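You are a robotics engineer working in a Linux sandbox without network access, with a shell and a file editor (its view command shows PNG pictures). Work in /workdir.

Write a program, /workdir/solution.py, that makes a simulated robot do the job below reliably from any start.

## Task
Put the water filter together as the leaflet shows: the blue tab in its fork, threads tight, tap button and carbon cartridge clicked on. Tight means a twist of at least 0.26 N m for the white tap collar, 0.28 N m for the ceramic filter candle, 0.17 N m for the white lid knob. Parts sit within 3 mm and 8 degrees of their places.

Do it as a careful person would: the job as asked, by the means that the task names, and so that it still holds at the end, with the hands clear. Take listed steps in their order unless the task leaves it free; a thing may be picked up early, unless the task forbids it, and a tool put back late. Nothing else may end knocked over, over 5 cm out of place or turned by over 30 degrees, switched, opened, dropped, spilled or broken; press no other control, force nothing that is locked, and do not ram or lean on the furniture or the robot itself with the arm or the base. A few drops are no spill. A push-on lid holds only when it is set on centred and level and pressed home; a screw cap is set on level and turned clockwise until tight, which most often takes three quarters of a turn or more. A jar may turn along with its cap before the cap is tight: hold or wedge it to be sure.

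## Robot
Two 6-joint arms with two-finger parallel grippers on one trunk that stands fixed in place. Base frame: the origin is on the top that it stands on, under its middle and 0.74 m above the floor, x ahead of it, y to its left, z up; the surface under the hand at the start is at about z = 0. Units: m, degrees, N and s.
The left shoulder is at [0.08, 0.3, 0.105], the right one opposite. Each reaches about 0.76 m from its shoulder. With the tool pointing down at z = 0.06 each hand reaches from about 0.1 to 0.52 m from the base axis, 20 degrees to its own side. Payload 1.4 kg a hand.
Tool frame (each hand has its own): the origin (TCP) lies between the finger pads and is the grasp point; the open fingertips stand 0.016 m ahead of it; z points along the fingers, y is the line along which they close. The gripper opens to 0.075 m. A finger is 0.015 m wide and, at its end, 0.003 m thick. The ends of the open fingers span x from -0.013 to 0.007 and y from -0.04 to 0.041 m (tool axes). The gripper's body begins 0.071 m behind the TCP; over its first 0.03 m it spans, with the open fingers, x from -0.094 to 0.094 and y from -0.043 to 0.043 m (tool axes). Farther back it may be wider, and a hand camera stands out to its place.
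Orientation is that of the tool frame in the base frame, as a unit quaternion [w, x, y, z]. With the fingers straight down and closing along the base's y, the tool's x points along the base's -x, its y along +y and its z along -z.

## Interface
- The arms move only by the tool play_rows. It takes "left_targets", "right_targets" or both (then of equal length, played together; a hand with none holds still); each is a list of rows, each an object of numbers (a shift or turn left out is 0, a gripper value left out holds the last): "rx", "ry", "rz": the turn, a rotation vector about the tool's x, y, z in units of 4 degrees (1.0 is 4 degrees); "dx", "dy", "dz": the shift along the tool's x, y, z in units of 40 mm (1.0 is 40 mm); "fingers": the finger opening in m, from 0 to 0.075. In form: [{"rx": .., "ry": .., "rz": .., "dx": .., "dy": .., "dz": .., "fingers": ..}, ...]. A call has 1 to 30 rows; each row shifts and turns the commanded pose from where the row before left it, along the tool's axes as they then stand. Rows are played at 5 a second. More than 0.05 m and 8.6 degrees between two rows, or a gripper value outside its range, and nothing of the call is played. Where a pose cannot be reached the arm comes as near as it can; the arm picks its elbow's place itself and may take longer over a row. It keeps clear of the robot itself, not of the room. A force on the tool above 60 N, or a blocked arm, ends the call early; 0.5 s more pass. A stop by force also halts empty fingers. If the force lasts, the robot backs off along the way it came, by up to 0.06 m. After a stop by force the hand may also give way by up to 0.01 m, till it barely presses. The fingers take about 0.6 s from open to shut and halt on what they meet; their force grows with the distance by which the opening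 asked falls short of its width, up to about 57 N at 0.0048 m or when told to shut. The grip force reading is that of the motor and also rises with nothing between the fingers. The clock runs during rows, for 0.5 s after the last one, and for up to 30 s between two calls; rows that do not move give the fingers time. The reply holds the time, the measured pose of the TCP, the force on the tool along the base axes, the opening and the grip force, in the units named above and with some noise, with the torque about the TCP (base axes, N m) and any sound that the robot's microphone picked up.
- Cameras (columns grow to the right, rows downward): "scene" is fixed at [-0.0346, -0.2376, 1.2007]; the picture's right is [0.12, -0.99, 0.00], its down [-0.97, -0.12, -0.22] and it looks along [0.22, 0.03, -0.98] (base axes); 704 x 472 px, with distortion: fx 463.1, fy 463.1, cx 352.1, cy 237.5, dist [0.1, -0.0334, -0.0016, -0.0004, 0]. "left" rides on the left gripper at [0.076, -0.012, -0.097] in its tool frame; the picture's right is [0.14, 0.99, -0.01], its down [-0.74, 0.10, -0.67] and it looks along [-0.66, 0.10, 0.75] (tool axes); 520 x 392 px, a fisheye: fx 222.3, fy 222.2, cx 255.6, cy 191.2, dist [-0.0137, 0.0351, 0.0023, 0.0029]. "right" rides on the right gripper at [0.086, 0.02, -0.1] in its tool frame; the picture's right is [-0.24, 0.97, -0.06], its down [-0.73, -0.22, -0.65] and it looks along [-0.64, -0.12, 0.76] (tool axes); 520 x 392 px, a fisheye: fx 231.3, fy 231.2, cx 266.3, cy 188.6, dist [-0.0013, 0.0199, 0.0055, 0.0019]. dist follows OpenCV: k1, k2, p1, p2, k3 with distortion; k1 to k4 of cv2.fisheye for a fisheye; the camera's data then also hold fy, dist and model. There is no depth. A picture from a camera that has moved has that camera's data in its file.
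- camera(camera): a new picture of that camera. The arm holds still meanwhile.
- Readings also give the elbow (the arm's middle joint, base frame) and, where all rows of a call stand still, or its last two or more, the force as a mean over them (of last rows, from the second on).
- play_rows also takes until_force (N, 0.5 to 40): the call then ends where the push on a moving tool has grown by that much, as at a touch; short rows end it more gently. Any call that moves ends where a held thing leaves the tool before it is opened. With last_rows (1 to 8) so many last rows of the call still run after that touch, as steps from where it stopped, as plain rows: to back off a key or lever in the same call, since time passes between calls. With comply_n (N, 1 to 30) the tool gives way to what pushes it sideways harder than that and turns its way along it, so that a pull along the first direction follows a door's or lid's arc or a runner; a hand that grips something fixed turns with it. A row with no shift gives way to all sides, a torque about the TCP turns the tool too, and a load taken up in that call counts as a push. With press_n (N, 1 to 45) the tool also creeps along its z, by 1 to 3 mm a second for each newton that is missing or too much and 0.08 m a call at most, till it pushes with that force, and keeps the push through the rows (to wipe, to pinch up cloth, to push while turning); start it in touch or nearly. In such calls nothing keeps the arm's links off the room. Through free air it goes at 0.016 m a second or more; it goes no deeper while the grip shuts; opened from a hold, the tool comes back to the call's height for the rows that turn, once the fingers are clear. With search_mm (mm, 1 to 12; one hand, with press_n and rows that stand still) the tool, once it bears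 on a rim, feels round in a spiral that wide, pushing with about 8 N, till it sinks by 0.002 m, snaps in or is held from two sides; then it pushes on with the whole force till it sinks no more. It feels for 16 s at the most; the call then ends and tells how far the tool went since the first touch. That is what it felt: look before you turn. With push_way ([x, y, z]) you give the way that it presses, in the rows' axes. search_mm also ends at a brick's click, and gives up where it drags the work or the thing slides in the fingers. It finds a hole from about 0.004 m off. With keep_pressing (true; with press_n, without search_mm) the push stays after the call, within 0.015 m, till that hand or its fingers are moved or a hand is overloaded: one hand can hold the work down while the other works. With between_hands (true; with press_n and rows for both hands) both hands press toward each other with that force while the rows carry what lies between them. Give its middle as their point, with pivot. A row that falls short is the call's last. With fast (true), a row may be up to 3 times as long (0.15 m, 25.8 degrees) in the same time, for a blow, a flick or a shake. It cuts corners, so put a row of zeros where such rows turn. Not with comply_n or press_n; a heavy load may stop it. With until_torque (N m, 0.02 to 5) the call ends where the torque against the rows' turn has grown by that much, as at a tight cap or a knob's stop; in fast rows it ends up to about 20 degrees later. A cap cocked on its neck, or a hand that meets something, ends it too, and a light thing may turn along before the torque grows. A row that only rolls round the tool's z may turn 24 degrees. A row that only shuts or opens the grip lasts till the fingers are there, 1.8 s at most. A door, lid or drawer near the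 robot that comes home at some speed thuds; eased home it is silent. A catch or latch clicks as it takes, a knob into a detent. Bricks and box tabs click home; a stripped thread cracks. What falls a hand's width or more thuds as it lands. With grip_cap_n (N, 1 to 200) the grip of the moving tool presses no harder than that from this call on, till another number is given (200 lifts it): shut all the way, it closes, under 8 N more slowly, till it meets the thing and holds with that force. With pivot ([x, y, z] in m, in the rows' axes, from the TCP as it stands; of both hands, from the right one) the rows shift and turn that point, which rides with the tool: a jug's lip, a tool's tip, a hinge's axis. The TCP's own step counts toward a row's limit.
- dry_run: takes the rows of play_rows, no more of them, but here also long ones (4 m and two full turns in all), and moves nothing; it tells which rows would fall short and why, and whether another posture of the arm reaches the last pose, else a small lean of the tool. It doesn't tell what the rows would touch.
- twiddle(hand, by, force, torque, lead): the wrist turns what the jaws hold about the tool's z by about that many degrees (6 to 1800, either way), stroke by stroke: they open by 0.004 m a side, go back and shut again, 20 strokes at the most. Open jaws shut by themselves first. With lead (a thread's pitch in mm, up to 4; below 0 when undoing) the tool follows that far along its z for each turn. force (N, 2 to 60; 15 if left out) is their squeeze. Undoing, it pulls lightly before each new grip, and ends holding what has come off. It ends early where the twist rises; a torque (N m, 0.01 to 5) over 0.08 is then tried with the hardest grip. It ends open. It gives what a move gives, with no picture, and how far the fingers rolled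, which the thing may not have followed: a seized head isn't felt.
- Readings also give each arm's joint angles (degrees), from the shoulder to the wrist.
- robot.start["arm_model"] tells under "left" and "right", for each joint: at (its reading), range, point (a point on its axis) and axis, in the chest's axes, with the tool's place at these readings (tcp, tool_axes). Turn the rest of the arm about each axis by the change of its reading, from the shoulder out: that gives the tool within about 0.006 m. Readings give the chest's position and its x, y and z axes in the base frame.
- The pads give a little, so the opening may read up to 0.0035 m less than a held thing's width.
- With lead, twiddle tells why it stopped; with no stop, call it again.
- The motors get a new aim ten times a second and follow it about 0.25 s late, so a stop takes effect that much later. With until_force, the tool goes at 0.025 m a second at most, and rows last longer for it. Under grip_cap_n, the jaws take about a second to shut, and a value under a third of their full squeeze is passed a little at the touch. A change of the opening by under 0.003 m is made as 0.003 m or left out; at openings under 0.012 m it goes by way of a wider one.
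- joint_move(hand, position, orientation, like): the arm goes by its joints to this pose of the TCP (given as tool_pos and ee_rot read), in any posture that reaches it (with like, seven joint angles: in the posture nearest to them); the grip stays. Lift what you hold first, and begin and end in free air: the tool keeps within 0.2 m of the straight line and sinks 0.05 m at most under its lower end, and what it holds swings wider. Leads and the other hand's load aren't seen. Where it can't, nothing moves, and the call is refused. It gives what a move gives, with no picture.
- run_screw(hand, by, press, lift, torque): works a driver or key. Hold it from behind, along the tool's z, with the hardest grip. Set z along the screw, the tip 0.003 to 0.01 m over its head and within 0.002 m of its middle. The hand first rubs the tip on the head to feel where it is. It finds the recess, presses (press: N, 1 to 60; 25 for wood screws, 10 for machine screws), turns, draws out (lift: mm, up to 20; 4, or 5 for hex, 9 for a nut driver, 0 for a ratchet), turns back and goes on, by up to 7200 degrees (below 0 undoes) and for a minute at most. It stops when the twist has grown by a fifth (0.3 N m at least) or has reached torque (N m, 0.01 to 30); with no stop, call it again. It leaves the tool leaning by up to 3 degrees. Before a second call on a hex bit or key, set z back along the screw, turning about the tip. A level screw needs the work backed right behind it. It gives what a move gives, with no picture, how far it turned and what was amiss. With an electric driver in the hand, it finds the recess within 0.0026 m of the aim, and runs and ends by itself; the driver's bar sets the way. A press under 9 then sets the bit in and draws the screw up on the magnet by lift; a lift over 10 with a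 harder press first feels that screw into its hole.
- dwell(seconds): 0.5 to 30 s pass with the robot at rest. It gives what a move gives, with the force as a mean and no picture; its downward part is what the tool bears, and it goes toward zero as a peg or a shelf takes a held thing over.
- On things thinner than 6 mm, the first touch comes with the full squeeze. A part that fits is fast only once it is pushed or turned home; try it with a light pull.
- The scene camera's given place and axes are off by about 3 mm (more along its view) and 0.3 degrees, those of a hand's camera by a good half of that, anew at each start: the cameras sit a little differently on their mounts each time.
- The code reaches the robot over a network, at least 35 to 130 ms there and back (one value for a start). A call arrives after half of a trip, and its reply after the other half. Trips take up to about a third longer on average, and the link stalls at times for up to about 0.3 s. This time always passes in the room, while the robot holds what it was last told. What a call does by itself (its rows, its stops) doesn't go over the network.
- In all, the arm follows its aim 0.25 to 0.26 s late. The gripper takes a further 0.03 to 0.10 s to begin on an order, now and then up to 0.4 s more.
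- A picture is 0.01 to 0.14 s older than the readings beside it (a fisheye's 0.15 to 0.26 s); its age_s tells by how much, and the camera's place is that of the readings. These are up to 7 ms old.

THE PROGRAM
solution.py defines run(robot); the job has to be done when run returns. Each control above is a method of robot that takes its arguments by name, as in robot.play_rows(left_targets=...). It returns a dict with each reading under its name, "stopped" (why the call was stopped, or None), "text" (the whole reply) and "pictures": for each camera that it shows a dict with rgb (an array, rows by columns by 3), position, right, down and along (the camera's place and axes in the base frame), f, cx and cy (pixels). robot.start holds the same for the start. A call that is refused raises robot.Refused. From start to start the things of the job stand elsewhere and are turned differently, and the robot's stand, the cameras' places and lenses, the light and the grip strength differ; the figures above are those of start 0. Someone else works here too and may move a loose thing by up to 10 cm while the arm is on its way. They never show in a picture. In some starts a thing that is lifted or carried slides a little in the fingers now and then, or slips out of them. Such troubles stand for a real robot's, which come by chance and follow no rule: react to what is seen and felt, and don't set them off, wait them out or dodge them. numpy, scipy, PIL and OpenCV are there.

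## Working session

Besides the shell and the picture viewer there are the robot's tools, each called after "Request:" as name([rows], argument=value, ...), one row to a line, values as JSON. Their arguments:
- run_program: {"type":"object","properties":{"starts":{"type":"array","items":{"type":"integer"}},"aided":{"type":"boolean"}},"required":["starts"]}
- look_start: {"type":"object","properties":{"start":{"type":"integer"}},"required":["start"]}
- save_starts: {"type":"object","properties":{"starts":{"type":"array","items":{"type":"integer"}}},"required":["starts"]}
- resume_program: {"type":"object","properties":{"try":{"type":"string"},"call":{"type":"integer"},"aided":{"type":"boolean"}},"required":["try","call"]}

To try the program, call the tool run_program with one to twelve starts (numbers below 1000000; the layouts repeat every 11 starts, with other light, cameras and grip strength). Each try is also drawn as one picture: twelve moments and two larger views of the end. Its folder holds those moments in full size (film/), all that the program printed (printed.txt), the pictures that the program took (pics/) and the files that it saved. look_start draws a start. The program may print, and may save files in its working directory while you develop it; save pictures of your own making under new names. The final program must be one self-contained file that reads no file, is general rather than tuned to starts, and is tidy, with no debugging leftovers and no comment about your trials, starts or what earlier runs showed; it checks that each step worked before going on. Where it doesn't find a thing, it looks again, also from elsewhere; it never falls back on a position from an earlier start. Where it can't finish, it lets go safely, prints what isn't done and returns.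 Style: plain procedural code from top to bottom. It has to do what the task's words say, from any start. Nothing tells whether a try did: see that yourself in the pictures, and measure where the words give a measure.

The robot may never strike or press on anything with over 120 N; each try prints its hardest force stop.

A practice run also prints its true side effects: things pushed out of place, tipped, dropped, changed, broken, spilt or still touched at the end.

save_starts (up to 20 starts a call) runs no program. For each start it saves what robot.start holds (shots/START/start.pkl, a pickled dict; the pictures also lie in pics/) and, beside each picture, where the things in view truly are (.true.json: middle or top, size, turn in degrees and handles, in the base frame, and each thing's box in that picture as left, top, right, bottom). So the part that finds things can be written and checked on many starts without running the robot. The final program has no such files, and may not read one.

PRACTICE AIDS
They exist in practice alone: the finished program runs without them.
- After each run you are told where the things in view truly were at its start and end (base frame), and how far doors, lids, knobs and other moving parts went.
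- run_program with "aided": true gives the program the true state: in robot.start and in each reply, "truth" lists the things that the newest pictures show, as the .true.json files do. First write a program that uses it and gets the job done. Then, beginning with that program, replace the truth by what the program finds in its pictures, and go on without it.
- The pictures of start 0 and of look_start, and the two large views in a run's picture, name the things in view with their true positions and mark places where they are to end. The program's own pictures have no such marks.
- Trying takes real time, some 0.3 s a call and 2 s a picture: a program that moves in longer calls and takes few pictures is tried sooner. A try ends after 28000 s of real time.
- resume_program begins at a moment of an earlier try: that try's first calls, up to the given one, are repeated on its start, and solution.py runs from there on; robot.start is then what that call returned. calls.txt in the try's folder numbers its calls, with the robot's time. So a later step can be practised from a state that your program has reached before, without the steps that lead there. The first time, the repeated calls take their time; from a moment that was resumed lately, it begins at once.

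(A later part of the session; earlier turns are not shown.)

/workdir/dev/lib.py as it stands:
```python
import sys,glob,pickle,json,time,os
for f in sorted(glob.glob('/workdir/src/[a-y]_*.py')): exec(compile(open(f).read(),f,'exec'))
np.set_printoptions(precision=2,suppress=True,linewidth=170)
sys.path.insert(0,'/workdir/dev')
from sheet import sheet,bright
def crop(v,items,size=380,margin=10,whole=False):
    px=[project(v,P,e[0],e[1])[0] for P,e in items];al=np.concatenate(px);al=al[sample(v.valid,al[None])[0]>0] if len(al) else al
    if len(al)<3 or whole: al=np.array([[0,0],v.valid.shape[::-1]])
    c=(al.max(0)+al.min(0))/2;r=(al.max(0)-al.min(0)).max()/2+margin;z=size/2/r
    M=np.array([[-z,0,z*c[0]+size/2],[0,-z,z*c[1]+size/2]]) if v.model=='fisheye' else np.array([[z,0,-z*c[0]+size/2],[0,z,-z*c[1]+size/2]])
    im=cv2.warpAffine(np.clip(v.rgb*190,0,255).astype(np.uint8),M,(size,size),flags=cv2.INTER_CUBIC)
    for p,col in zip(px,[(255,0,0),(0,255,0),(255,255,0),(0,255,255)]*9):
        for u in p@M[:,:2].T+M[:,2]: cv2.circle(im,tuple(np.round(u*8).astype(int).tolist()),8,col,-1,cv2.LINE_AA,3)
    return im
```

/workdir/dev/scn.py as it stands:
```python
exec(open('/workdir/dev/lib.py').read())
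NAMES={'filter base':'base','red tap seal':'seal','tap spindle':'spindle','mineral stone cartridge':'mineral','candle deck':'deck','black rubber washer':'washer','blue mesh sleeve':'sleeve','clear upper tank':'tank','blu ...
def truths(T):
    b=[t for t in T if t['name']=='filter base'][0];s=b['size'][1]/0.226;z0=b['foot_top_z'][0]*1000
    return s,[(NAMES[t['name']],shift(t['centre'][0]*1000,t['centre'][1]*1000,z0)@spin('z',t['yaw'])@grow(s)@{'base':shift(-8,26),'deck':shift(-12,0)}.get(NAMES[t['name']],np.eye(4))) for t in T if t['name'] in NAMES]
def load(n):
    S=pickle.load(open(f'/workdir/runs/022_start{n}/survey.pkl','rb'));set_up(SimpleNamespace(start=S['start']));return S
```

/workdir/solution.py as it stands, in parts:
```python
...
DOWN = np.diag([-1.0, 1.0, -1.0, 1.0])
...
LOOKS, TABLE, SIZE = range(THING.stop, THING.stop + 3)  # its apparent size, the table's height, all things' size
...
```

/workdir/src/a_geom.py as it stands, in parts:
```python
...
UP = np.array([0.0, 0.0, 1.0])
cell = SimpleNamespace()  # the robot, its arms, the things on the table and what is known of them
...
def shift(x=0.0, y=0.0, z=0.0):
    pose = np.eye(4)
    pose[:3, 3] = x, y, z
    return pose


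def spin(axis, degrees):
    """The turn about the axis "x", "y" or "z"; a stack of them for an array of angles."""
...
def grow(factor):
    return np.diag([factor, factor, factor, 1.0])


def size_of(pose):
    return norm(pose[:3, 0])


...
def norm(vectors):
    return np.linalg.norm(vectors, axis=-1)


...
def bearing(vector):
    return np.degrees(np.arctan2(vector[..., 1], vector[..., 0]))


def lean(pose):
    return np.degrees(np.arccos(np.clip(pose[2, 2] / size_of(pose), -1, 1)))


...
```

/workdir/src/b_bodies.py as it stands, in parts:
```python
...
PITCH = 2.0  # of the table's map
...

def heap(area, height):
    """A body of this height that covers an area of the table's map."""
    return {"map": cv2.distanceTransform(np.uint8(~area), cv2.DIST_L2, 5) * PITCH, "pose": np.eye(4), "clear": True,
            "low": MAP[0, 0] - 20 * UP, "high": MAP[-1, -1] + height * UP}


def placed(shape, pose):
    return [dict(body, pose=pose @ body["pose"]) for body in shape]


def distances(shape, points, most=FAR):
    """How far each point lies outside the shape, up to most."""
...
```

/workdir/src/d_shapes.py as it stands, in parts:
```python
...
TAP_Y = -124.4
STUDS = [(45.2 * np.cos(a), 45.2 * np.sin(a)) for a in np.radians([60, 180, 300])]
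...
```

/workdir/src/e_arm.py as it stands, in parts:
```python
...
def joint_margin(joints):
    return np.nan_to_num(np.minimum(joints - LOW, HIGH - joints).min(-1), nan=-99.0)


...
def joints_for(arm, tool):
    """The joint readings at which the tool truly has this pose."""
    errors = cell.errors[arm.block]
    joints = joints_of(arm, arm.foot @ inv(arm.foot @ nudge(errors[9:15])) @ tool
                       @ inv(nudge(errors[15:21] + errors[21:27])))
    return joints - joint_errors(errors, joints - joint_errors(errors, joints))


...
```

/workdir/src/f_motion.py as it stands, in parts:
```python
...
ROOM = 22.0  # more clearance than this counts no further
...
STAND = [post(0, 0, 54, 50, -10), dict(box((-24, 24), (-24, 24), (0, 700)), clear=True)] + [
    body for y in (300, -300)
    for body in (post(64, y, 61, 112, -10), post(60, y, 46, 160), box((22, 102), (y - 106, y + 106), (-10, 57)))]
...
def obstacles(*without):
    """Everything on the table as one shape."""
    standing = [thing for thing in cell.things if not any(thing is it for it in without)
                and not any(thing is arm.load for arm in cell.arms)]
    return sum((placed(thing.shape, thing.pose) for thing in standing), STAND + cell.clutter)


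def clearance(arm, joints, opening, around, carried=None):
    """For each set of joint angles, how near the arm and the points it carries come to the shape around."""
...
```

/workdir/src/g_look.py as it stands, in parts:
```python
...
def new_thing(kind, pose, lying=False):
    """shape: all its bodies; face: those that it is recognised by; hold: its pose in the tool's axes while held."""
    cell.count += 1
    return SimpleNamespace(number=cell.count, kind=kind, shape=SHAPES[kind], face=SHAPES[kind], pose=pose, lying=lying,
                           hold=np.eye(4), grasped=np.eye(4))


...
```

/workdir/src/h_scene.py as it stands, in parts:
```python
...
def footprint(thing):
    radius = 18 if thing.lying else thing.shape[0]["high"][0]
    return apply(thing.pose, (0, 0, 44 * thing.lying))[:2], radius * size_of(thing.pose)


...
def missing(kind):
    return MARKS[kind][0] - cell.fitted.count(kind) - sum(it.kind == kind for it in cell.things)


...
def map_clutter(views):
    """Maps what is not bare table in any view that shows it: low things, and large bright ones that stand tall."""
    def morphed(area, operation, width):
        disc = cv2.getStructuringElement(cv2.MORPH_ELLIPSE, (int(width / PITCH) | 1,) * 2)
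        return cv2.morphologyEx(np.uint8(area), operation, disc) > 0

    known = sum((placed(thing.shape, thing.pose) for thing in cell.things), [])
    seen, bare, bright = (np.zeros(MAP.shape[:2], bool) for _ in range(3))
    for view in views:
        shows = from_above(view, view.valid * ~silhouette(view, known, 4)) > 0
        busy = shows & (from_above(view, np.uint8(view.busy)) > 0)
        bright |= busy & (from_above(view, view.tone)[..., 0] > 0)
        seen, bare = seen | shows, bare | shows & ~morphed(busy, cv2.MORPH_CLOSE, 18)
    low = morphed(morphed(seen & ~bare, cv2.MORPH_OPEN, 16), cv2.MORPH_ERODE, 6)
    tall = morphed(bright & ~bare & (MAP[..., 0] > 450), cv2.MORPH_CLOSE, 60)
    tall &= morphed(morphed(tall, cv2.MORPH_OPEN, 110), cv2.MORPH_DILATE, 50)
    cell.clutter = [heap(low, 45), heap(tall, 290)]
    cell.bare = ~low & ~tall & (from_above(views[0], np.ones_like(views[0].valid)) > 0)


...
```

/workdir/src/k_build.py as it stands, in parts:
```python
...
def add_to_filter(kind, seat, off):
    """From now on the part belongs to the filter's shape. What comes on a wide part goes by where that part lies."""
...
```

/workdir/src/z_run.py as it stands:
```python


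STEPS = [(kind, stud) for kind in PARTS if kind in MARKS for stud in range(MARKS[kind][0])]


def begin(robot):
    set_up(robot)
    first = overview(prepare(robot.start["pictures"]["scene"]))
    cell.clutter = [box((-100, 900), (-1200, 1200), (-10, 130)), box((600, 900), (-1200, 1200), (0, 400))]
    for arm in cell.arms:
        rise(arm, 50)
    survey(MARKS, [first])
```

```bash
cd /workdir; cp -r src old/src_$(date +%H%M); cat > src/i_plan.py <<'E'


# ---------------------------------------------------------------- choosing an arm and a grasp

def part(seat, rim, rests, height, depth, width, tilts, squeeze, aside=0.0):
    """seat: its height in the filter; rim: the height that it has to clear on its way down; rests: how far above
    its seat it may stay before it is pushed or screwed home. The fingers pinch it at this height, depth beyond the
    tool's point, where it has this width, with this squeeze; tilts: the hand's least, best and greatest tilt."""
    return SimpleNamespace(seat=seat, rim=rim, rests=rests, height=height, depth=depth, width=width, squeeze=squeeze,
                           tilts=np.arange(tilts[0], tilts[2] + 1.0, 4), tilt=tilts[1], aside=aside)


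PARTS = {
    "seal": part(71.5, 88.7, 14, 3.4, 13, 29.8, (0, 20, 40), 0),
    "spindle": part(53.2, 88.7, 0, 50, 8, 9.6, (0, 20, 52), 25),
    "collar": part(78.4, 113.4, 19, 11, 10, 31.6, (0, 20, 40), 40),
    "button": part(104, 113.4, 4, 8, 10, 26.8, (0, 20, 40), 40),
    "mineral": part(46.5, 51.3, 0, 36, 11, 24.8, (-8, 10, 32), 30),
    "carbon": part(77.1, 85.8, 4, 18, 7, 53.6, (-8, 10, 32), 40),
    "deck": part(112.9, 127.5, 0, 33, 6, 16.8, (12, 30, 60), 57),
    "washer": part(131.3, 150.6, 0, 3.4, 13, 33.6, (8, 25, 44), 8),
    "candle": part(135.8, 150.6, 10, 55, 4, 37.4, (58, 64, 86), 40),
    "candle's top": part(135.8, 228.6, 0, 87, 8, 23.6, (32, 45, 68), 57),
    "sleeve": part(131.3, 228.6, 0, 55, 6, 45.8, (32, 45, 68), 8),
    "tank": part(125.2, 228.6, 0, 107, 7, 2.1, (36, 55, 72), 57, 82.3),
    "lid": part(234.7, 241.6, 0, 29, 10, 23, (24, 40, 60), 57),
    "knob": part(269.8, 281.2, 8, 21, 8, 34.6, (28, 45, 60), 40),
}
TURNS = np.arange(-180.0, 180.0, 10.0)
ROLLS = np.array([0.0, -12, 12, -24, 24])  # the turns of a grasp round a candle that lies
HOVER = 36.0  # the hand looks at a thing from this far above its grasp


def grasp_of(kind, pose, turn, tilt, way=1):
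    """The tool pose for this grasp; a stack of them for an array of turns.
    way is 1 or -1: the side of the tank's wall, or which way round the hand takes a candle."""
    spec, lying = PARTS[kind], lean(pose) > 45
    pinch = pose @ spin("z", turn) @ shift(0, way * spec.aside, spec.height) @ grow(1 / size_of(pose))
    hand = pinch @ spin("y", -tilt) @ DOWN @ spin("z", 180 * (way < 0 and not spec.aside))
    hand = hand @ shift(-0.35 * spec.depth * np.clip(tilt / 15, -1, 1), 0, -spec.depth)
    hand[..., :3, 3] -= lying * np.abs(turn)[..., None] / 3 * hand[..., :3, 2]
    return hand


def open_width(kind):
    return min(PARTS[kind].width * cell.size + 16, 75.0)


def merits(arm, tools, lifts, opening, around):
    """How good each tool pose is, reached from so far above; -inf where it does not do."""
    joints = np.array([joints_for(arm, shift(z=lift) @ tools) for lift in lifts])
    margin = joint_margin(joints).min(0)
    able, gap = margin > 2, np.full(margin.shape, ROOM)
    for level in joints:
        if able.any():
            gap[able] = np.minimum(gap[able], clearance(arm, level[able], opening, around))
            able &= gap > 1.5
    merit = np.minimum(gap, 12) + 0.6 * np.minimum(margin, 14) - 0.025 * norm(joints[0, ..., 4:] - (90, 0))
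    return np.where(able, merit, -np.inf)


def stroke_merits(merit):
    """For each turn (last axis), how good the clockwise stroke that begins there is, and how far it can go."""
    following = np.minimum.accumulate([np.roll(merit, k, -1) for k in range(13)])
    worth = np.moveaxis(following, 0, -1)[..., 3:] + 1.2 * np.arange(3, 13) - 12
    return worth.max(-1), 10.0 * (worth.argmax(-1) + 3)


def grasps(thing, pose, lifts, tilts, ways, turns):
    """The merits of the grasps of the thing at this pose, by arm, way, tilt and turn."""
    tools = np.array([[grasp_of(thing.kind, pose, turns, tilt, way) for tilt in tilts] for way in ways])
    merit = np.array([merits(arm, tools, lifts, open_width(thing.kind), obstacles(thing)) for arm in cell.arms])
    return merit - 0.2 * np.abs(turns) * (lean(pose) > 45)


def planner(thing, known, seated):
    """A function that gives the best plan to carry the thing with one grasp between the known pose and another.
    With seated, the known pose is the thing's seat and ends the way; else it is where the way begins."""
    spec = PARTS[thing.kind]
    tilts = spec.tilts if seated else np.arange(54.0, 127, 8) if thing.lying else np.arange(-20.0, 65, 4)
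    ways = (1, -1) if spec.aside or thing.lying and not seated else (1,)
    pick_turns, put_turns = ROLLS if thing.lying else TURNS, ROLLS[:1] if thing.lying and not seated else TURNS
    top = (spec.rim - spec.seat) * cell.size + 14
    at_known = grasps(thing, known, *(((3, top / 2, top), tilts, ways, put_turns) if seated else
                                      ((0, HOVER), tilts, ways, pick_turns)))
    at_known, strokes = stroke_merits(at_known) if seated and thing.kind in TWISTS else (at_known, None)
    able = at_known.max((0, 1, 3)) > -np.inf
    tilts, at_known = tilts[able], at_known[:, :, able]

    def plan(pose):
        at_pose = grasps(thing, pose, (0, HOVER), tilts, ways, pick_turns if seated else put_turns)
        picks, puts = (at_pose, at_known) if seated else (at_known, at_pose)
        if thing.kind == "deck":
            picks, puts = (np.where(np.minimum(picks, puts) > -np.inf, each, -np.inf) for each in (picks, puts))
        pick, put = picks[..., :, None], puts[..., None, :]
        merit = np.minimum(pick, put) + 0.2 * pick + 0.5 * put - 0.12 * np.abs(tilts - spec.tilt)[:, None, None]
        if thing.kind == "deck":
            merit = np.where(np.eye(len(TURNS), dtype=bool), merit, -np.inf)
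        arm, way, tilt, i, j = np.unravel_index(merit.argmax(), merit.shape)
        if merit.max() > -np.inf:
            return SimpleNamespace(arm=cell.arms[arm], way=ways[way], tilt=tilts[tilt], pick=pick_turns[i], put=put_turns[j],
                                   stroke=strokes is not None and strokes[:, :, able][arm, way, tilt, j], merit=merit.max())

    return plan if able.any() else lambda pose: None


def free_places(thing):
    """Poses on the bare table where the thing could be set down between the arms, the likeliest first."""
    radius = (50 if thing.lying else 100 if thing.kind == "deck" else thing.shape[0]["high"][0]) * cell.size
    bare = cv2.distanceTransform(np.uint8(cell.bare), cv2.DIST_L2, 5)[::10, ::10] * PITCH
    places = MAP[::10, ::10] + cell.errors[TABLE] * UP
    others = [it for it in cell.things if it is not thing]
    gaps = [norm(places[..., :2] - footprint(it)[0]) - footprint(it)[1] - 30 * (it.lying or it is cell.base) for it in others]
    room = np.min([bare] + gaps + [distances(STAND, places + 20 * UP, 200.0)], 0) - radius
    reach = np.max([norm(places - arm.foot[:3, 3]) for arm in cell.arms], 0)
    merit = np.where((room > 14) & (places[..., 0] > 120), np.minimum(room, 60) - 0.3 * reach, -np.inf)
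    while merit.max() > -np.inf:
        place = places[np.unravel_index(merit.argmax(), merit.shape)]
        merit[norm(places - place) < 55] = -np.inf
        for turn in range(0, 360, 45) if thing.lying or thing.kind == "deck" else (0,):
            yield shift(*place) @ spin("z", turn) @ grow(cell.size) @ (LYING if thing.lying else np.eye(4))


def stopover(thing, to_seat):
    """A place from where the thing can be taken to its seat, and the plan that gets it there; or None."""
    from_here, best = planner(thing, thing.pose, False), None
    for count, pose in enumerate(free_places(thing)):
        first = from_here(pose)
        second = first and to_seat(pose)
        if second and (not best or first.merit + second.merit > best[0]):
            best = first.merit + second.merit, pose, first
        if count > 200 or best and best[0] + count / 2 > 54:
            break
    return best and best[1:]


def seat_of(kind, stud=0):
    """Where a part belongs, in the base's axes."""
    if kind in ("seal", "spindle", "collar", "button"):
        return shift(0, TAP_Y, PARTS[kind].seat)
    if kind in ("washer", "candle", "sleeve"):
        return shift(*STUDS[stud], PARTS[kind].seat)
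    return shift(z=PARTS[kind].seat)
E
python3 - <<'E'
p='/workdir/src/i_plan.py';s=open(p).read()
s=s.replace('''        if thing.kind == "deck":
            picks, puts = (np.where(np.minimum(picks, puts) > -np.inf, each, -np.inf) for each in (picks, puts))
''','')
open(p,'w').write(s)
E
cat > /tmp/t6.py <<'E'
exec(open('/workdir/dev/scn.py').read());exec(open('/workdir/src/z_run.py').read().split('def begin')[0])
for n in map(int,sys.argv[1:]):
    S=load(n);vars(cell).update(pickle.load(open(f'/tmp/cell{n}.pkl','rb')));s,T=truths(S['truth']);out=[];t0=time.time()
    for k,q in T:
        if missing(k) and k!='candle' and all(norm(q[:2,3]-t.pose[:2,3])>25 for t in cell.things): cell.things.append(new_thing(k,q))
    for kind,stud in STEPS:
        seat=seat_of(kind,stud);loose=[t for t in cell.things if t.kind==kind];tag='none'
        if loose:
            PL=[planner(t,cell.base.pose@seat,True) for t in loose]
            ways=[(p,t) for t,pl in zip(loose,PL) if (p:=pl(t.pose))];tag=''
            if not ways:
                for t,pl in zip(loose,PL):
                    if stop:=stopover(t,pl):
                        t.pose=stop[0];tag=f'VIA{stop[1].arm.name[0]}{stop[1].merit:.0f}t{stop[1].tilt:.0f}({t.pose[0,3]:.0f},{t.pose[1,3]:.0f})';ways=[(pl(t.pose),t)];break
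            if ways:
                p,t=max(ways,key=lambda w:w[0].merit);tag+=f'{p.arm.name[0]}{p.merit:.0f}t{p.tilt:.0f}'+(f'/{p.stroke:.0f}' if p.stroke else '');cell.things.remove(t)
            else: tag='FAIL'+str([t.pose[:2,3].round() for t in loose]);cell.things.remove(loose[0])
        add_to_filter(kind,seat,np.zeros(6));out.append(kind[:3]+':'+tag)
    print(n,cell.base.pose[:2,3].round(),f'{time.time()-t0:.0f}s',' '.join(out),flush=True)
E
(timeout 500 python3 /tmp/t6.py 6 0 1 2 3 4 > /tmp/o1 2>&1 & timeout 500 python3 /tmp/t6.py 5 7 8 9 10 > /tmp/o2 2>&1; wait); cat /tmp/o1 /tmp/o2
```

```text
6 [365.   6.] 5s sea:r28t20 spi:l31t20 col:l22t40/80 but:r34t20 min:l33t20 car:l21t-8 dec:l33t28 was:r21t24 was:l21t24 was:r21t24 can:VIAr24t54(370,230)l32t62/120 can:r8t82/40 can:FAIL[array([520., 106.])] sle:r32t44 sle:l34t44 sle:r33t44 tan:l34t56 lid:r35t40 kno:none
0 [ 432. -184.] 4s sea:r30t20 spi:r31t20 col:r29t40/120 but:l23t40 min:r31t32 car:r34t16 dec:r34t28 was:r21t24 was:r21t24 was:r21t24 can:r31t62/110 can:VIAr32t62(384,140)r24t62/90 can:none sle:r30t44 sle:r33t48 sle:r33t40 tan:r34t56 lid:VIAl35t40(440,80)r34t40 kno:r24t48/60
1 [399. -80.] 7s sea:r28t20 spi:r31t20 col:VIAl23t-8(140,60)r27t28/110 but:l33t20 min:r34t12 car:l32t24 dec:l34t32 was:r22t24 was:r22t24 was:r21t24 can:r33t62/120 can:r16t66/70 can:VIAr15t126(340,157)l24t62/60 sle:r34t40 sle:r33t40 sle:VIAl24t32(140,-60)l34t48 tan:r34t56 lid:r34t40 kno:r24t48/70
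2 [390.  64.] 7s sea:r26t32 spi:l29t20 col:VIAl25t-20(180,100)l26t40/120 but:l32t20 min:l33t16 car:l34t12 dec:l33t32 was:l21t24 was:l20t24 was:r21t24 can:r30t62/120 can:VIAr29t94(121,0)l30t66/120 can:FAIL[array([596., -17.])] sle:l33t40 sle:l34t48 sle:r33t44 tan:l34t56 lid:l35t40 kno:l12t36/40
3 [439. -33.] 4s sea:FAIL[array([ 142., -316.])] spi:r30t20 col:l21t40/80 but:VIAl30t-8(140,-40)l33t20 min:r33t20 car:l32t24 dec:l33t32 was:r21t28 was:l21t24 was:r15t20 can:r29t62/120 can:r18t66/90 can:r21t82/60 sle:r32t44 sle:l34t44 sle:l33t48 tan:r34t56 lid:r35t40 kno:l18t52/50
4 [374. 135.] 4s sea:l28t20 spi:l31t20 col:l21t36/110 but:l32t20 min:l32t8 car:l32t32 dec:l32t28 was:l21t24 was:l21t24 was:r21t28 can:l32t62/120 can:r15t66/40 can:FAIL[array([475., 196.])] sle:l34t40 sle:l34t44 sle:r34t48 tan:l35t56 lid:l35t40 kno:l26t48/70
5 [382. 241.] 4s sea:r26t40 spi:l29t20 col:l23t32/120 but:l32t20 min:l33t4 car:l34t12 dec:l31t48 was:l21t24 was:l20t24 was:l20t24 can:l1t78/40 can:VIAl31t62(233,-27)l30t62/110 can:FAIL[array([523., 206.])] sle:l33t44 sle:l33t44 sle:r24t60 tan:l34t56 lid:l35t40 kno:l27t44/70
7 [391. 198.] 4s sea:l29t20 spi:l21t8 col:l20t36/120 but:l23t0 min:l33t8 car:l34t8 dec:l34t28 was:l21t24 was:l21t24 was:r19t40 can:l33t62/120 can:l25t66/90 can:l18t82/40 sle:l33t40 sle:l33t40 sle:l34t44 tan:l34t56 lid:l25t52 kno:l23t48/60
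8 [378.  36.] 5s sea:r27t20 spi:l29t20 col:l26t40/120 but:l30t16 min:l34t16 car:l34t12 dec:r34t28 was:r20t24 was:l18t40 was:FAIL[array([559.,  50.])] can:r16t78/30 can:VIAl30t62(113,-27)l20t74/70 can:r19t86/80 sle:l33t40 sle:l34t44 sle:r34t44 tan:l34t56 lid:l35t40 kno:l21t44/70
9 [328. 234.] 4s sea:l25t8 spi:l25t40 col:l12t36/30 but:l28t24 min:l34t8 car:l34t8 dec:l33t28 was:l21t24 was:l21t24 was:l21t24 can:l22t62/120 can:l15t78/30 can:r23t86/90 sle:l33t40 sle:l32t56 sle:l29t36 tan:l34t56 lid:l35t40 kno:l24t48/60
10 [359. 248.] 5s sea:l20t4 spi:l30t20 col:l25t20/120 but:l33t20 min:l34t8 car:l29t32 dec:l34t28 was:l21t24 was:l21t24 was:l21t24 can:r14t74/60 can:l20t74/60 can:VIAl25t102(239,0)r28t74/100 sle:l33t40 sle:l32t44 sle:VIAl25t8(260,0)l34t44 tan:l34t56 lid:l27t52 kno:VIAl28t-12(140,60)l25t48/60
```

```bash
cd /workdir; cat > /tmp/t7.py <<'E'
exec(open('/workdir/dev/scn.py').read());exec(open('/workdir/src/z_run.py').read().split('def begin')[0])
def diag(t,tilts,turns,ways=(1,),top=3):
    o=[];pose=t.pose
    groups={'clut0':cell.clutter[:1],'clut1':cell.clutter[1:],'stand':STAND,**{x.kind+str(x.number):placed(x.shape,x.pose) for x in cell.things if x is not t}}
    for arm in cell.arms:
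      for way in ways:
        for tilt in tilts:
            tools=grasp_of(t.kind,pose,turns,tilt,way);J=np.array([joints_for(arm,shift(z=l)@tools) for l in (0,HOVER)]);m=joint_margin(J).min(0)
            ok=m>0
            if not ok.any(): continue
            g=np.full(len(m),-99.);g[ok]=clearance(arm,J[:,ok].reshape(-1,6),open_width(t.kind),obstacles(t)).reshape(2,-1).min(0)
            i=np.minimum(m,g).argmax();o.append((min(m[i],g[i]),arm,way,tilt,turns[i],m[i],g[i],J[:,i]))
    for _,arm,way,tilt,turn,m,g,J in sorted(o,key=lambda x:-x[0])[:top]:
        print('   ',arm.name,way,tilt,turn,f'm{m:.0f} g{g:.0f}',J[0].round(),{k:round(float(c)) for k,sh in {'table':[],**groups}.items() if (c:=clearance(arm,J,open_width(t.kind),sh).min())<8})
def at(n,kind):
    S=load(n);vars(cell).update(pickle.load(open(f'/tmp/cell{n}.pkl','rb')))
    for k,stud in STEPS:
        if k==kind: return
        ts=[t for t in cell.things if t.kind==k]
        if ts: cell.things.remove(ts[0])
        add_to_filter(k,seat_of(k,stud),np.zeros(6))
if __name__=='__main__':
  for n,kind,xy in((6,'candle',(520,106)),(2,'candle',(596,-17)),(3,'seal',(142,-316)),(4,'candle',(475,196)),(5,'candle',(523,206)),(8,'washer',(559,50))):
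    at(n,kind);t=min([t for t in cell.things if t.kind==kind],key=lambda t:norm(t.pose[:2,3]-xy));print(n,kind,t.pose[:2,3],bearing(t.pose[:3,2]))
    if t.lying: diag(t,np.arange(46,135,8),np.arange(-36,37,12.),(1,-1))
    else: diag(t,np.arange(-40,65,4),TURNS)
E
python3 /tmp/t7.py; python3 - <<'E'
import cv2,numpy as np
ims=[cv2.imread(f'/tmp/clut{n}.png')[20:410,150:750] for n in (6,2,3,4,5,8)]
cv2.imwrite('/tmp/v.png',np.vstack([np.hstack(ims[:2]),np.hstack(ims[2:4]),np.hstack(ims[4:])]))
E
```

```text
6 candle [519.74 105.55] -112.71174731251625
    right -1 46 -24.0 m37 g1 [ 28.  56.  53.  43.  48. -18.] {'base3': 1, 'candle14': 3}
    right -1 54 -12.0 m27 g-5 [ 32.  58.  45.  51.  62. -24.] {'base3': -5}
    left 1 134 24.0 m22 g-7 [ 18.  36.  88.  37.  44. -96.] {'base3': -1, 'tank4': -7}
2 candle [595.59 -17.11] 165.51739332430293
    right -1 78 -36.0 m49 g-7 [22. 48. 68. 32. 70. 46.] {'clut1': 0, 'base3': -7}
    right -1 86 -36.0 m33 g-11 [20. 57. 51. 47. 64. 42.] {'clut0': 4, 'clut1': -11}
    right -1 46 -36.0 m63 g-15 [ 31.  33. 103. -10. 102.  55.] {'table': 8, 'clut0': 8, 'clut1': 8, 'stand': 8, 'lid1': 8, 'base3': -15, 'tank4': 8, 'sleeve5': 8, 'sleeve6': 8, 'sleeve7': 8, 'candle14': 8, 'candle15': 8, 'knob18': 8}
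3 seal [ 142.04 -316.36] 0.0
    right 1 -36 -20.0 m11 g8 [-17.  14. 134.  68.  88.   3.] {}
    right 1 -40 0.0 m10 g4 [ -4.  18. 132.  69.  93.  -3.] {'table': 4, 'clut0': 4, 'clut1': 4, 'stand': 4, 'lid1': 4, 'deck2': 4, 'base3': 4, 'tank4': 4, 'sleeve5': 4, 'sleeve6': 4, 'sleeve7': 4, 'washer8': 4, 'washer9': 4, 'button21': 4, 'candle22': 4, 'candle23': 4, 'candle24': 4, 'collar25': 4, 'mineral26': 4, 'knob27': 4, 'carbon33': 4, 'spindle34': 4}
    right 1 -32 -30.0 m12 g2 [-23.   9. 137.  66.  86.   6.] {'stand': 2}
4 candle [475.44 195.79] -2.009271007349173
    left 1 102 -36.0 m27 g1 [-0. 47. 67. 53. 54.  6.] {'clut1': 4, 'tank4': 1}
    left 1 110 -36.0 m45 g-0 [-1. 38. 83. 36. 55. 11.] {'base3': 3, 'tank4': 0}
    left 1 94 -36.0 m5 g-9 [-0. 59. 44. 73. 54.  0.] {'clut0': 1, 'clut1': -9, 'tank4': 6}
5 candle [523.31 206.07] 4.82517824855759
    left 1 126 36.0 m42 g3 [ 24.  48.  69.  39. 134.   7.] {'base3': 3}
    left 1 118 24.0 m28 g0 [ 19.  51.  57.  52. 121.  13.] {'clut1': 0, 'base3': 5}
    left 1 110 0.0 m24 g-3 [10. 52. 54. 55. 95. 14.] {'clut1': -3, 'base3': -2}
8 washer [558.74  50.19] 0.0
    left 1 44 30.0 m32 g0 [ 35.  54.  55.  49. 129.  57.] {'table': 6, 'clut0': 6, 'clut1': 0, 'stand': 6, 'lid1': 6, 'base3': 1, 'tank4': 6, 'sleeve5': 6, 'sleeve6': 6, 'sleeve7': 6, 'washer8': 6, 'washer9': 6, 'candle13': 6, 'candle14': 6, 'candle15': 6, 'knob18': 6}
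    left 1 48 -50.0 m67 g-4 [ 22.  38.  89.   8.  69. -20.] {'table': -4, 'clut0': -4, 'clut1': -4, 'stand': -4, 'lid1': -4, 'base3': -4, 'tank4': -4, 'sleeve5': -4, 'sleeve6': -4, 'sleeve7': -4, 'washer8': -4, 'washer9': -4, 'candle13': -4, 'candle14': -4, 'candle15': -4, 'knob18': -4}
    right 1 48 50.0 m65 g-5 [ 32.  48.  72.  13.  77. -12.] {'table': -4, 'clut0': -4, 'clut1': -5, 'stand': -4, 'lid1': -4, 'base3': -4, 'tank4': -4, 'sleeve5': -4, 'sleeve6': -4, 'sleeve7': -4, 'washer8': -4, 'washer9': -4, 'candle13': -4, 'candle14': -4, 'candle15': -4, 'knob18': -4}
```

View /tmp/v.png

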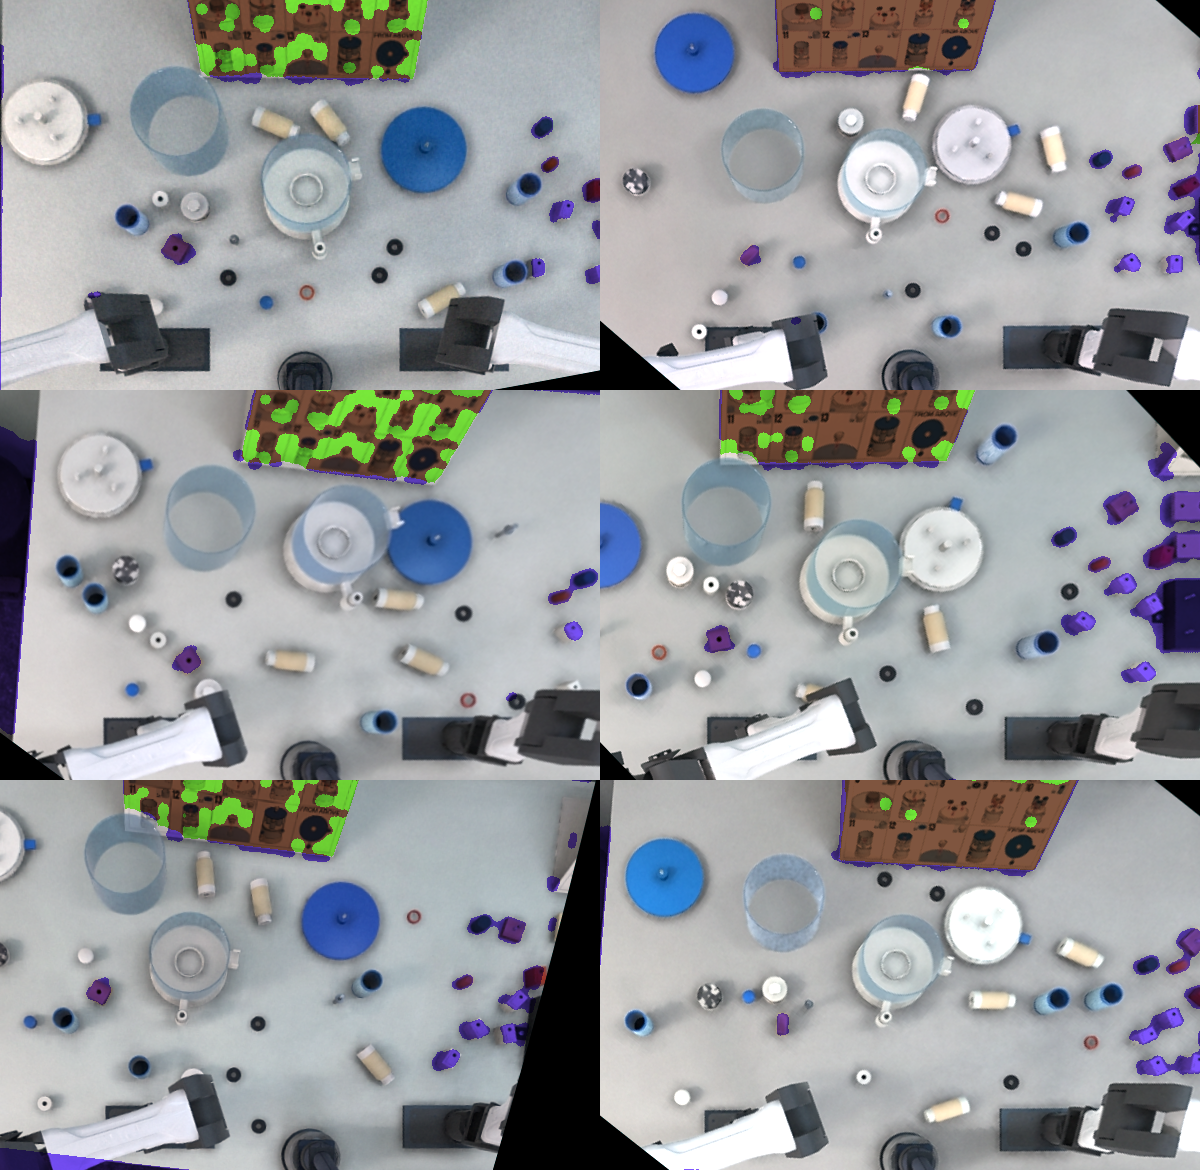

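```bash
cd /workdir; cat > /tmp/t8.py <<'E'
exec(open('/tmp/t7.py').read().split("if __name__")[0])
import json
for n,kind,xy in((6,'candle',(520,106)),(2,'candle',(596,-17)),(4,'candle',(475,196)),(5,'candle',(523,206)),(8,'washer',(559,50))):
    at(n,kind);t=min([t for t in cell.things if t.kind==kind],key=lambda t:norm(t.pose[:2,3]-xy));print(n,kind,t.pose[:2,3],bearing(t.pose[:3,2]))
    cell.clutter[1]['pose'][0,2]=0.22
    if t.lying:
        for h in (25,40,55,68):
            PARTS['candle'].height=h;print('  h',h);diag(t,np.arange(38,143,4),np.arange(-24,25,6.),(1,-1),1)
    else: diag(t,np.arange(-40,65,4),TURNS)
S=load(3);print([(t['name'],t['size'],t['tilt']) for t in S['truth']])
E
python3 /tmp/t8.py; grep -l -i leaflet shots/*/pics/*.true.json | head
```

```text
6 candle [519.74 105.55] -112.71174731251625
  h 25
    left -1 58 6.0 m1 g3 [ 32.  55.  48.  77. 122. 101.] {'base3': 3, 'tank4': 8}
  h 40
    left -1 70 6.0 m6 g3 [ 29.  52.  52.  73. 111.  97.] {'base3': 4, 'tank4': 3}
  h 55
    right -1 50 -24.0 m21 g3 [ 29.  63.  39.  55.  50. -21.] {'base3': 3, 'candle14': 6}
  h 68
    left -1 90 6.0 m12 g1 [25. 50. 57. 68. 90. 93.] {'base3': 1, 'tank4': 6}
2 candle [595.59 -17.11] 165.51739332430293
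  h 25
    right -1 74 -24.0 m21 g-7 [24. 61. 40. 52. 82. 44.] {'clut1': 0, 'base3': -7}
  h 40
    left -1 50 12.0 m59 g-12 [31. 46. 71. 22. 91. 20.] {'base3': -12}
  h 55
    left -1 50 6.0 m58 g-13 [33. 45. 73. 23. 97. 18.] {'base3': -13}
  h 68
    left -1 50 6.0 m60 g-13 [33. 42. 77. 21. 97. 18.] {'base3': -13}
4 candle [475.44 195.79] -2.009271007349173
  h 25
    left 1 90 -24.0 m4 g2 [ 4. 54. 50. 74. 66.  2.] {'base3': 2}
  h 40
    left 1 94 -24.0 m10 g0 [ 4. 53. 52. 69. 66.  4.] {'base3': 0}
  h 55
    left 1 94 -24.0 m2 g6 [ 4. 59. 42. 74. 66.  4.] {'clut1': 6, 'base3': 7}
  h 68
    left 1 98 -24.0 m10 g2 [ 4. 56. 46. 68. 67.  5.] {'clut1': 2, 'base3': 7}
5 candle [523.31 206.07] 4.82517824855759
  h 25
    left 1 110 24.0 m12 g5 [ 20.  55.  49.  66. 119.  17.] {'base3': 5}
  h 40
    left 1 110 18.0 m13 g5 [ 17.  56.  46.  65. 113.  16.] {'base3': 5}
  h 55
    left 1 114 24.0 m15 g6 [ 19.  57.  45.  63. 120.  14.] {'clut1': 6}
  h 68
    left 1 122 24.0 m36 g8 [ 19.  49.  62.  45. 122.  10.] {'base3': 8}
8 washer [558.74  50.19] 0.0
    left 1 44 -40.0 m69 g6 [ 24.  39.  86.  12.  79. -12.] {'table': 6, 'clut0': 6, 'clut1': 6, 'stand': 6, 'lid1': 6, 'base3': 6, 'tank4': 6, 'sleeve5': 6, 'sleeve6': 6, 'sleeve7': 6, 'washer8': 6, 'washer9': 6, 'candle13': 6, 'candle14': 6, 'candle15': 6, 'knob18': 6}
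    left 1 40 -40.0 m61 g6 [ 24.  41.  79.  20.  80. -12.] {'clut0': 6, 'clut1': 6}
    right 1 44 50.0 m56 g4 [ 33.  51.  64.  22.  78. -13.] {'table': 5, 'clut0': 4, 'clut1': 5, 'stand': 5, 'lid1': 5, 'base3': 5, 'tank4': 5, 'sleeve5': 5, 'sleeve6': 5, 'sleeve7': 5, 'washer8': 5, 'washer9': 5, 'candle13': 5, 'candle14': 5, 'candle15': 5, 'knob18': 5}
[('filter base', [0.182, 0.216, 0.123], 0), ('red tap seal', [0.028, 0.028, 0.005], 0), ('tap spindle', [0.018, 0.018, 0.058], 0), ('mineral stone cartridge', [0.052, 0.052, 0.038], 0), ('candle deck', [0.189, 0.166, 0.043], 0), ('black rubber washer', [0.032, 0.032, 0.005], 0), ('blue mesh sleeve', [0.044, 0.044, 0.066], 0), ('black rubber washer', [0.032, 0.032, 0.005], 0), ('blue mesh sleeve', [0.044, 0.044, 0.066], 0), ('black rubber washer', [0.032, 0.032, 0.005], 0), ('blue mesh sleeve', [0.044, 0.044, 0.066], 0), ('clear upper tank', [0.16, 0.16, 0.111], 0), ('blue filter lid', [0.166, 0.166, 0.045], 0), ('white tap collar', [0.03, 0.03, 0.02], 0), ('blue tap button', [0.026, 0.026, 0.017], 0), ('black carbon cartridge', [0.052, 0.052, 0.028], 0)]
```

```bash
cd /workdir; python3 - <<'E'
p='/workdir/src/i_plan.py';s=open(p).read()
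a=s.index('def grasp_of');b=s.index('def open_width')
s=s[:a]+'''def grasp_of(kind, pose, turn, tilt, way=0):
    """The tool pose for this grasp; a stack of them for an array of turns.
    way: how the hand is turned against a candle that lies; 180 takes the other side of the tank's wall."""
    spec, lying = PARTS[kind], lean(pose) > 45
    pinch = pose @ shift(z=spec.height) @ spin("x", 0 if spec.aside else way) @ spin("z", turn)
    pinch = pinch @ shift(y=-spec.aside if way else spec.aside) @ grow(1 / size_of(pose))
    hand = pinch @ spin("y", -tilt) @ DOWN @ shift(-0.35 * spec.depth * np.clip(tilt / 15, -1, 1), 0, -spec.depth)
    hand[..., :3, 3] -= lying * np.abs(turn)[..., None] / 3.2 * hand[..., :3, 2]
    return hand


'''+s[b:]
s=s.replace('''def open_width(kind):
    return min(PARTS[kind].width * cell.size + 16, 75.0)
''','''def open_width(kind, way=0):
    return min(PARTS[kind].width * cell.size + (30 if way % 180 else 16), 75.0)
''')
a=s.index('def grasps');b=s.index('def planner')
s=s[:a]+'''def grasps(thing, pose, lifts, tilts, ways, turns):
    """The merits of the grasps of the thing at this pose, by arm, way, tilt and turn."""
    around, found = obstacles(thing), []
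    for way in ways:
        tools = np.array([grasp_of(thing.kind, pose, turns, tilt, way) for tilt in tilts])
        found.append([merits(arm, tools, lifts, open_width(thing.kind, way), around) - 5 * bool(way % 180) for arm in cell.arms])
    return np.swapaxes(found, 0, 1) - 0.15 * np.abs(turns) * (lean(pose) > 45)


'''+s[b:]
s=s.replace('''np.arange(54.0, 127, 8) if thing.lying else np.arange(-20.0, 65, 4)''','''np.arange(46.0, 127, 6) if thing.lying else np.arange(-32.0, 65, 4)''')
s=s.replace('''ways = (1, -1) if spec.aside or thing.lying and not seated else (1,)''','''ways = (0, 180) if spec.aside else (0, 180, 24, -24, 156, 204) if thing.lying and not seated else (0,)''')
s=s.replace('''    able = at_known.max((0, 1, 3)) > -np.inf
    tilts, at_known = tilts[able], at_known[:, :, able]
''','''    able = at_known > -np.inf
    some = np.ix_((0, 1), able.any((0, 2, 3)), able.any((0, 1, 3)))
    ways, tilts, at_known = np.array(ways)[some[1].ravel()], tilts[some[2].ravel()], at_known[some]
''').replace("strokes[:, :, able][arm","strokes[some][arm")
open(p,'w').write(s)
p='/workdir/src/h_scene.py';s=open(p).read()
s=s.replace("cell.clutter = [heap(low, 45), heap(tall, 290)]","cell.clutter = [heap(low, 45), heap(tall, 290, 0.2)]")
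open(p,'w').write(s)
p='/workdir/src/b_bodies.py';s=open(p).read()
s=s.replace('''def heap(area, height):
    """A body of this height that covers an area of the table's map."""
    return {"map": cv2.distanceTransform(np.uint8(~area), cv2.DIST_L2, 5) * PITCH, "pose": np.eye(4), "clear": True,
''','''def heap(area, height, slope=0.0):
    """A body of this height that covers an area of the table's map, and leans away from the robot by this slope."""
    pose = np.eye(4)
    pose[0, 2] = slope
    return {"map": cv2.distanceTransform(np.uint8(~area), cv2.DIST_L2, 5) * PITCH, "pose": pose, "clear": True,
''')
open(p,'w').write(s)
E
sed -i "s/s,T=truths(S\['truth'\]);out/cell.clutter[1]['pose'][0,2]=0.2;s,T=truths(S['truth']);out/; s/t{stop\[1\].tilt:.0f}(/t{stop[1].tilt:.0f}w{stop[1].way}r{stop[1].pick:.0f}(/" /tmp/t6.py
(timeout 500 python3 /tmp/t6.py 6 0 1 2 3 4 > /tmp/o1 2>&1 & timeout 500 python3 /tmp/t6.py 5 7 8 9 10 > /tmp/o2 2>&1; wait); cat /tmp/o1 /tmp/o2 | sed 's/ sea.*dec:/ ..dec:/'; grep -o 'sea:[^ ]*' /tmp/o1
```

```text
6 [365.   6.] 5s ..dec:l33t28 was:r21t24 was:l21t24 was:r21t24 can:VIAl-0t88w156r0(410,430)l32t62/120 can:r8t82/40 can:VIAr21t124w180r24(370,230)l22t62/50 sle:r32t44 sle:l34t44 sle:r33t44 tan:l34t56 lid:r35t40 kno:none
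0 [ 432. -184.] 4s ..dec:r34t28 was:r21t24 was:r21t24 was:r21t24 can:r31t62/110 can:VIAr29t106w180r0(371,171)l26t70/100 can:none sle:r30t44 sle:r33t48 sle:r33t40 tan:r34t56 lid:VIAl35t40w0r0(440,80)r34t40 kno:r24t48/60
1 [399. -80.] 7s ..dec:l34t32 was:r22t24 was:r22t24 was:r21t24 can:r33t62/120 can:r17t66/70 can:VIAr16t124w0r0(340,157)l24t62/60 sle:r34t40 sle:r33t40 sle:VIAl28t32w0r-60(140,-60)l34t48 tan:r34t56 lid:r34t40 kno:r24t48/70
2 [390.  64.] 7s ..dec:l33t32 was:l21t24 was:l20t24 was:r21t24 can:r31t62/120 can:VIAl9t124w156r0(112,32)l32t62/120 can:r25t86/100 sle:l33t40 sle:l34t48 sle:r33t44 tan:l34t56 lid:l35t40 kno:l12t36/40
3 [439. -33.] 5s ..dec:l33t32 was:r21t28 was:l21t24 was:r15t20 can:r29t62/120 can:r20t66/90 can:r21t82/60 sle:r32t44 sle:l34t44 sle:l33t48 tan:r34t56 lid:r35t40 kno:l18t52/50
4 [374. 135.] 4s ..dec:l32t28 was:l21t24 was:l21t24 was:r21t28 can:l32t62/120 can:r15t66/40 can:VIAl17t112w24r-12(230,10)r31t66/110 sle:l34t40 sle:l34t44 sle:r34t48 tan:l35t56 lid:l35t40 kno:l26t48/70
5 [382. 241.] 5s ..dec:l31t48 was:l21t24 was:l20t24 was:l20t24 can:l1t78/40 can:VIAl26t106w180r0(233,-27)l30t62/110 can:VIAl16t124w-24r0(287,27)l28t66/90 sle:l33t44 sle:l33t44 sle:r24t60 tan:l34t56 lid:l35t40 kno:l27t44/70
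7 [391. 198.] 4s ..dec:l34t28 was:l21t24 was:l21t24 was:r19t40 can:l33t62/120 can:l26t66/90 can:l18t82/40 sle:l33t40 sle:l33t40 sle:l34t44 tan:l34t56 lid:l25t52 kno:l23t48/60
8 [378.  36.] 5s ..dec:r34t28 was:r20t24 was:r20t28 was:l17t44 can:r16t74/90 can:VIAl29t88w180r-12(113,-27)l21t74/70 can:r20t86/80 sle:l33t40 sle:l34t44 sle:r34t44 tan:l34t56 lid:l35t40 kno:l21t44/70
9 [328. 234.] 4s ..dec:l33t28 was:l21t24 was:l21t24 was:l21t24 can:l22t62/120 can:l15t78/30 can:r23t86/90 sle:l33t40 sle:l32t56 sle:l29t36 tan:l34t56 lid:l35t40 kno:l24t48/60
10 [359. 248.] 5s ..dec:l34t28 was:l21t24 was:l21t24 was:l21t24 can:l14t70/30 can:r4t70/30 can:VIAl26t100w0r12(239,0)r29t74/100 sle:l33t40 sle:l32t44 sle:VIAl25t8w0r-120(260,0)l34t44 tan:l34t56 lid:l27t52 kno:VIAl28t-12w0r100(140,60)l25t48/60
sea:r28t20
sea:r30t20
sea:r28t20
sea:r26t32
sea:VIAr14t-32w0r-30(240,-320)r29t20
sea:l28t20
```

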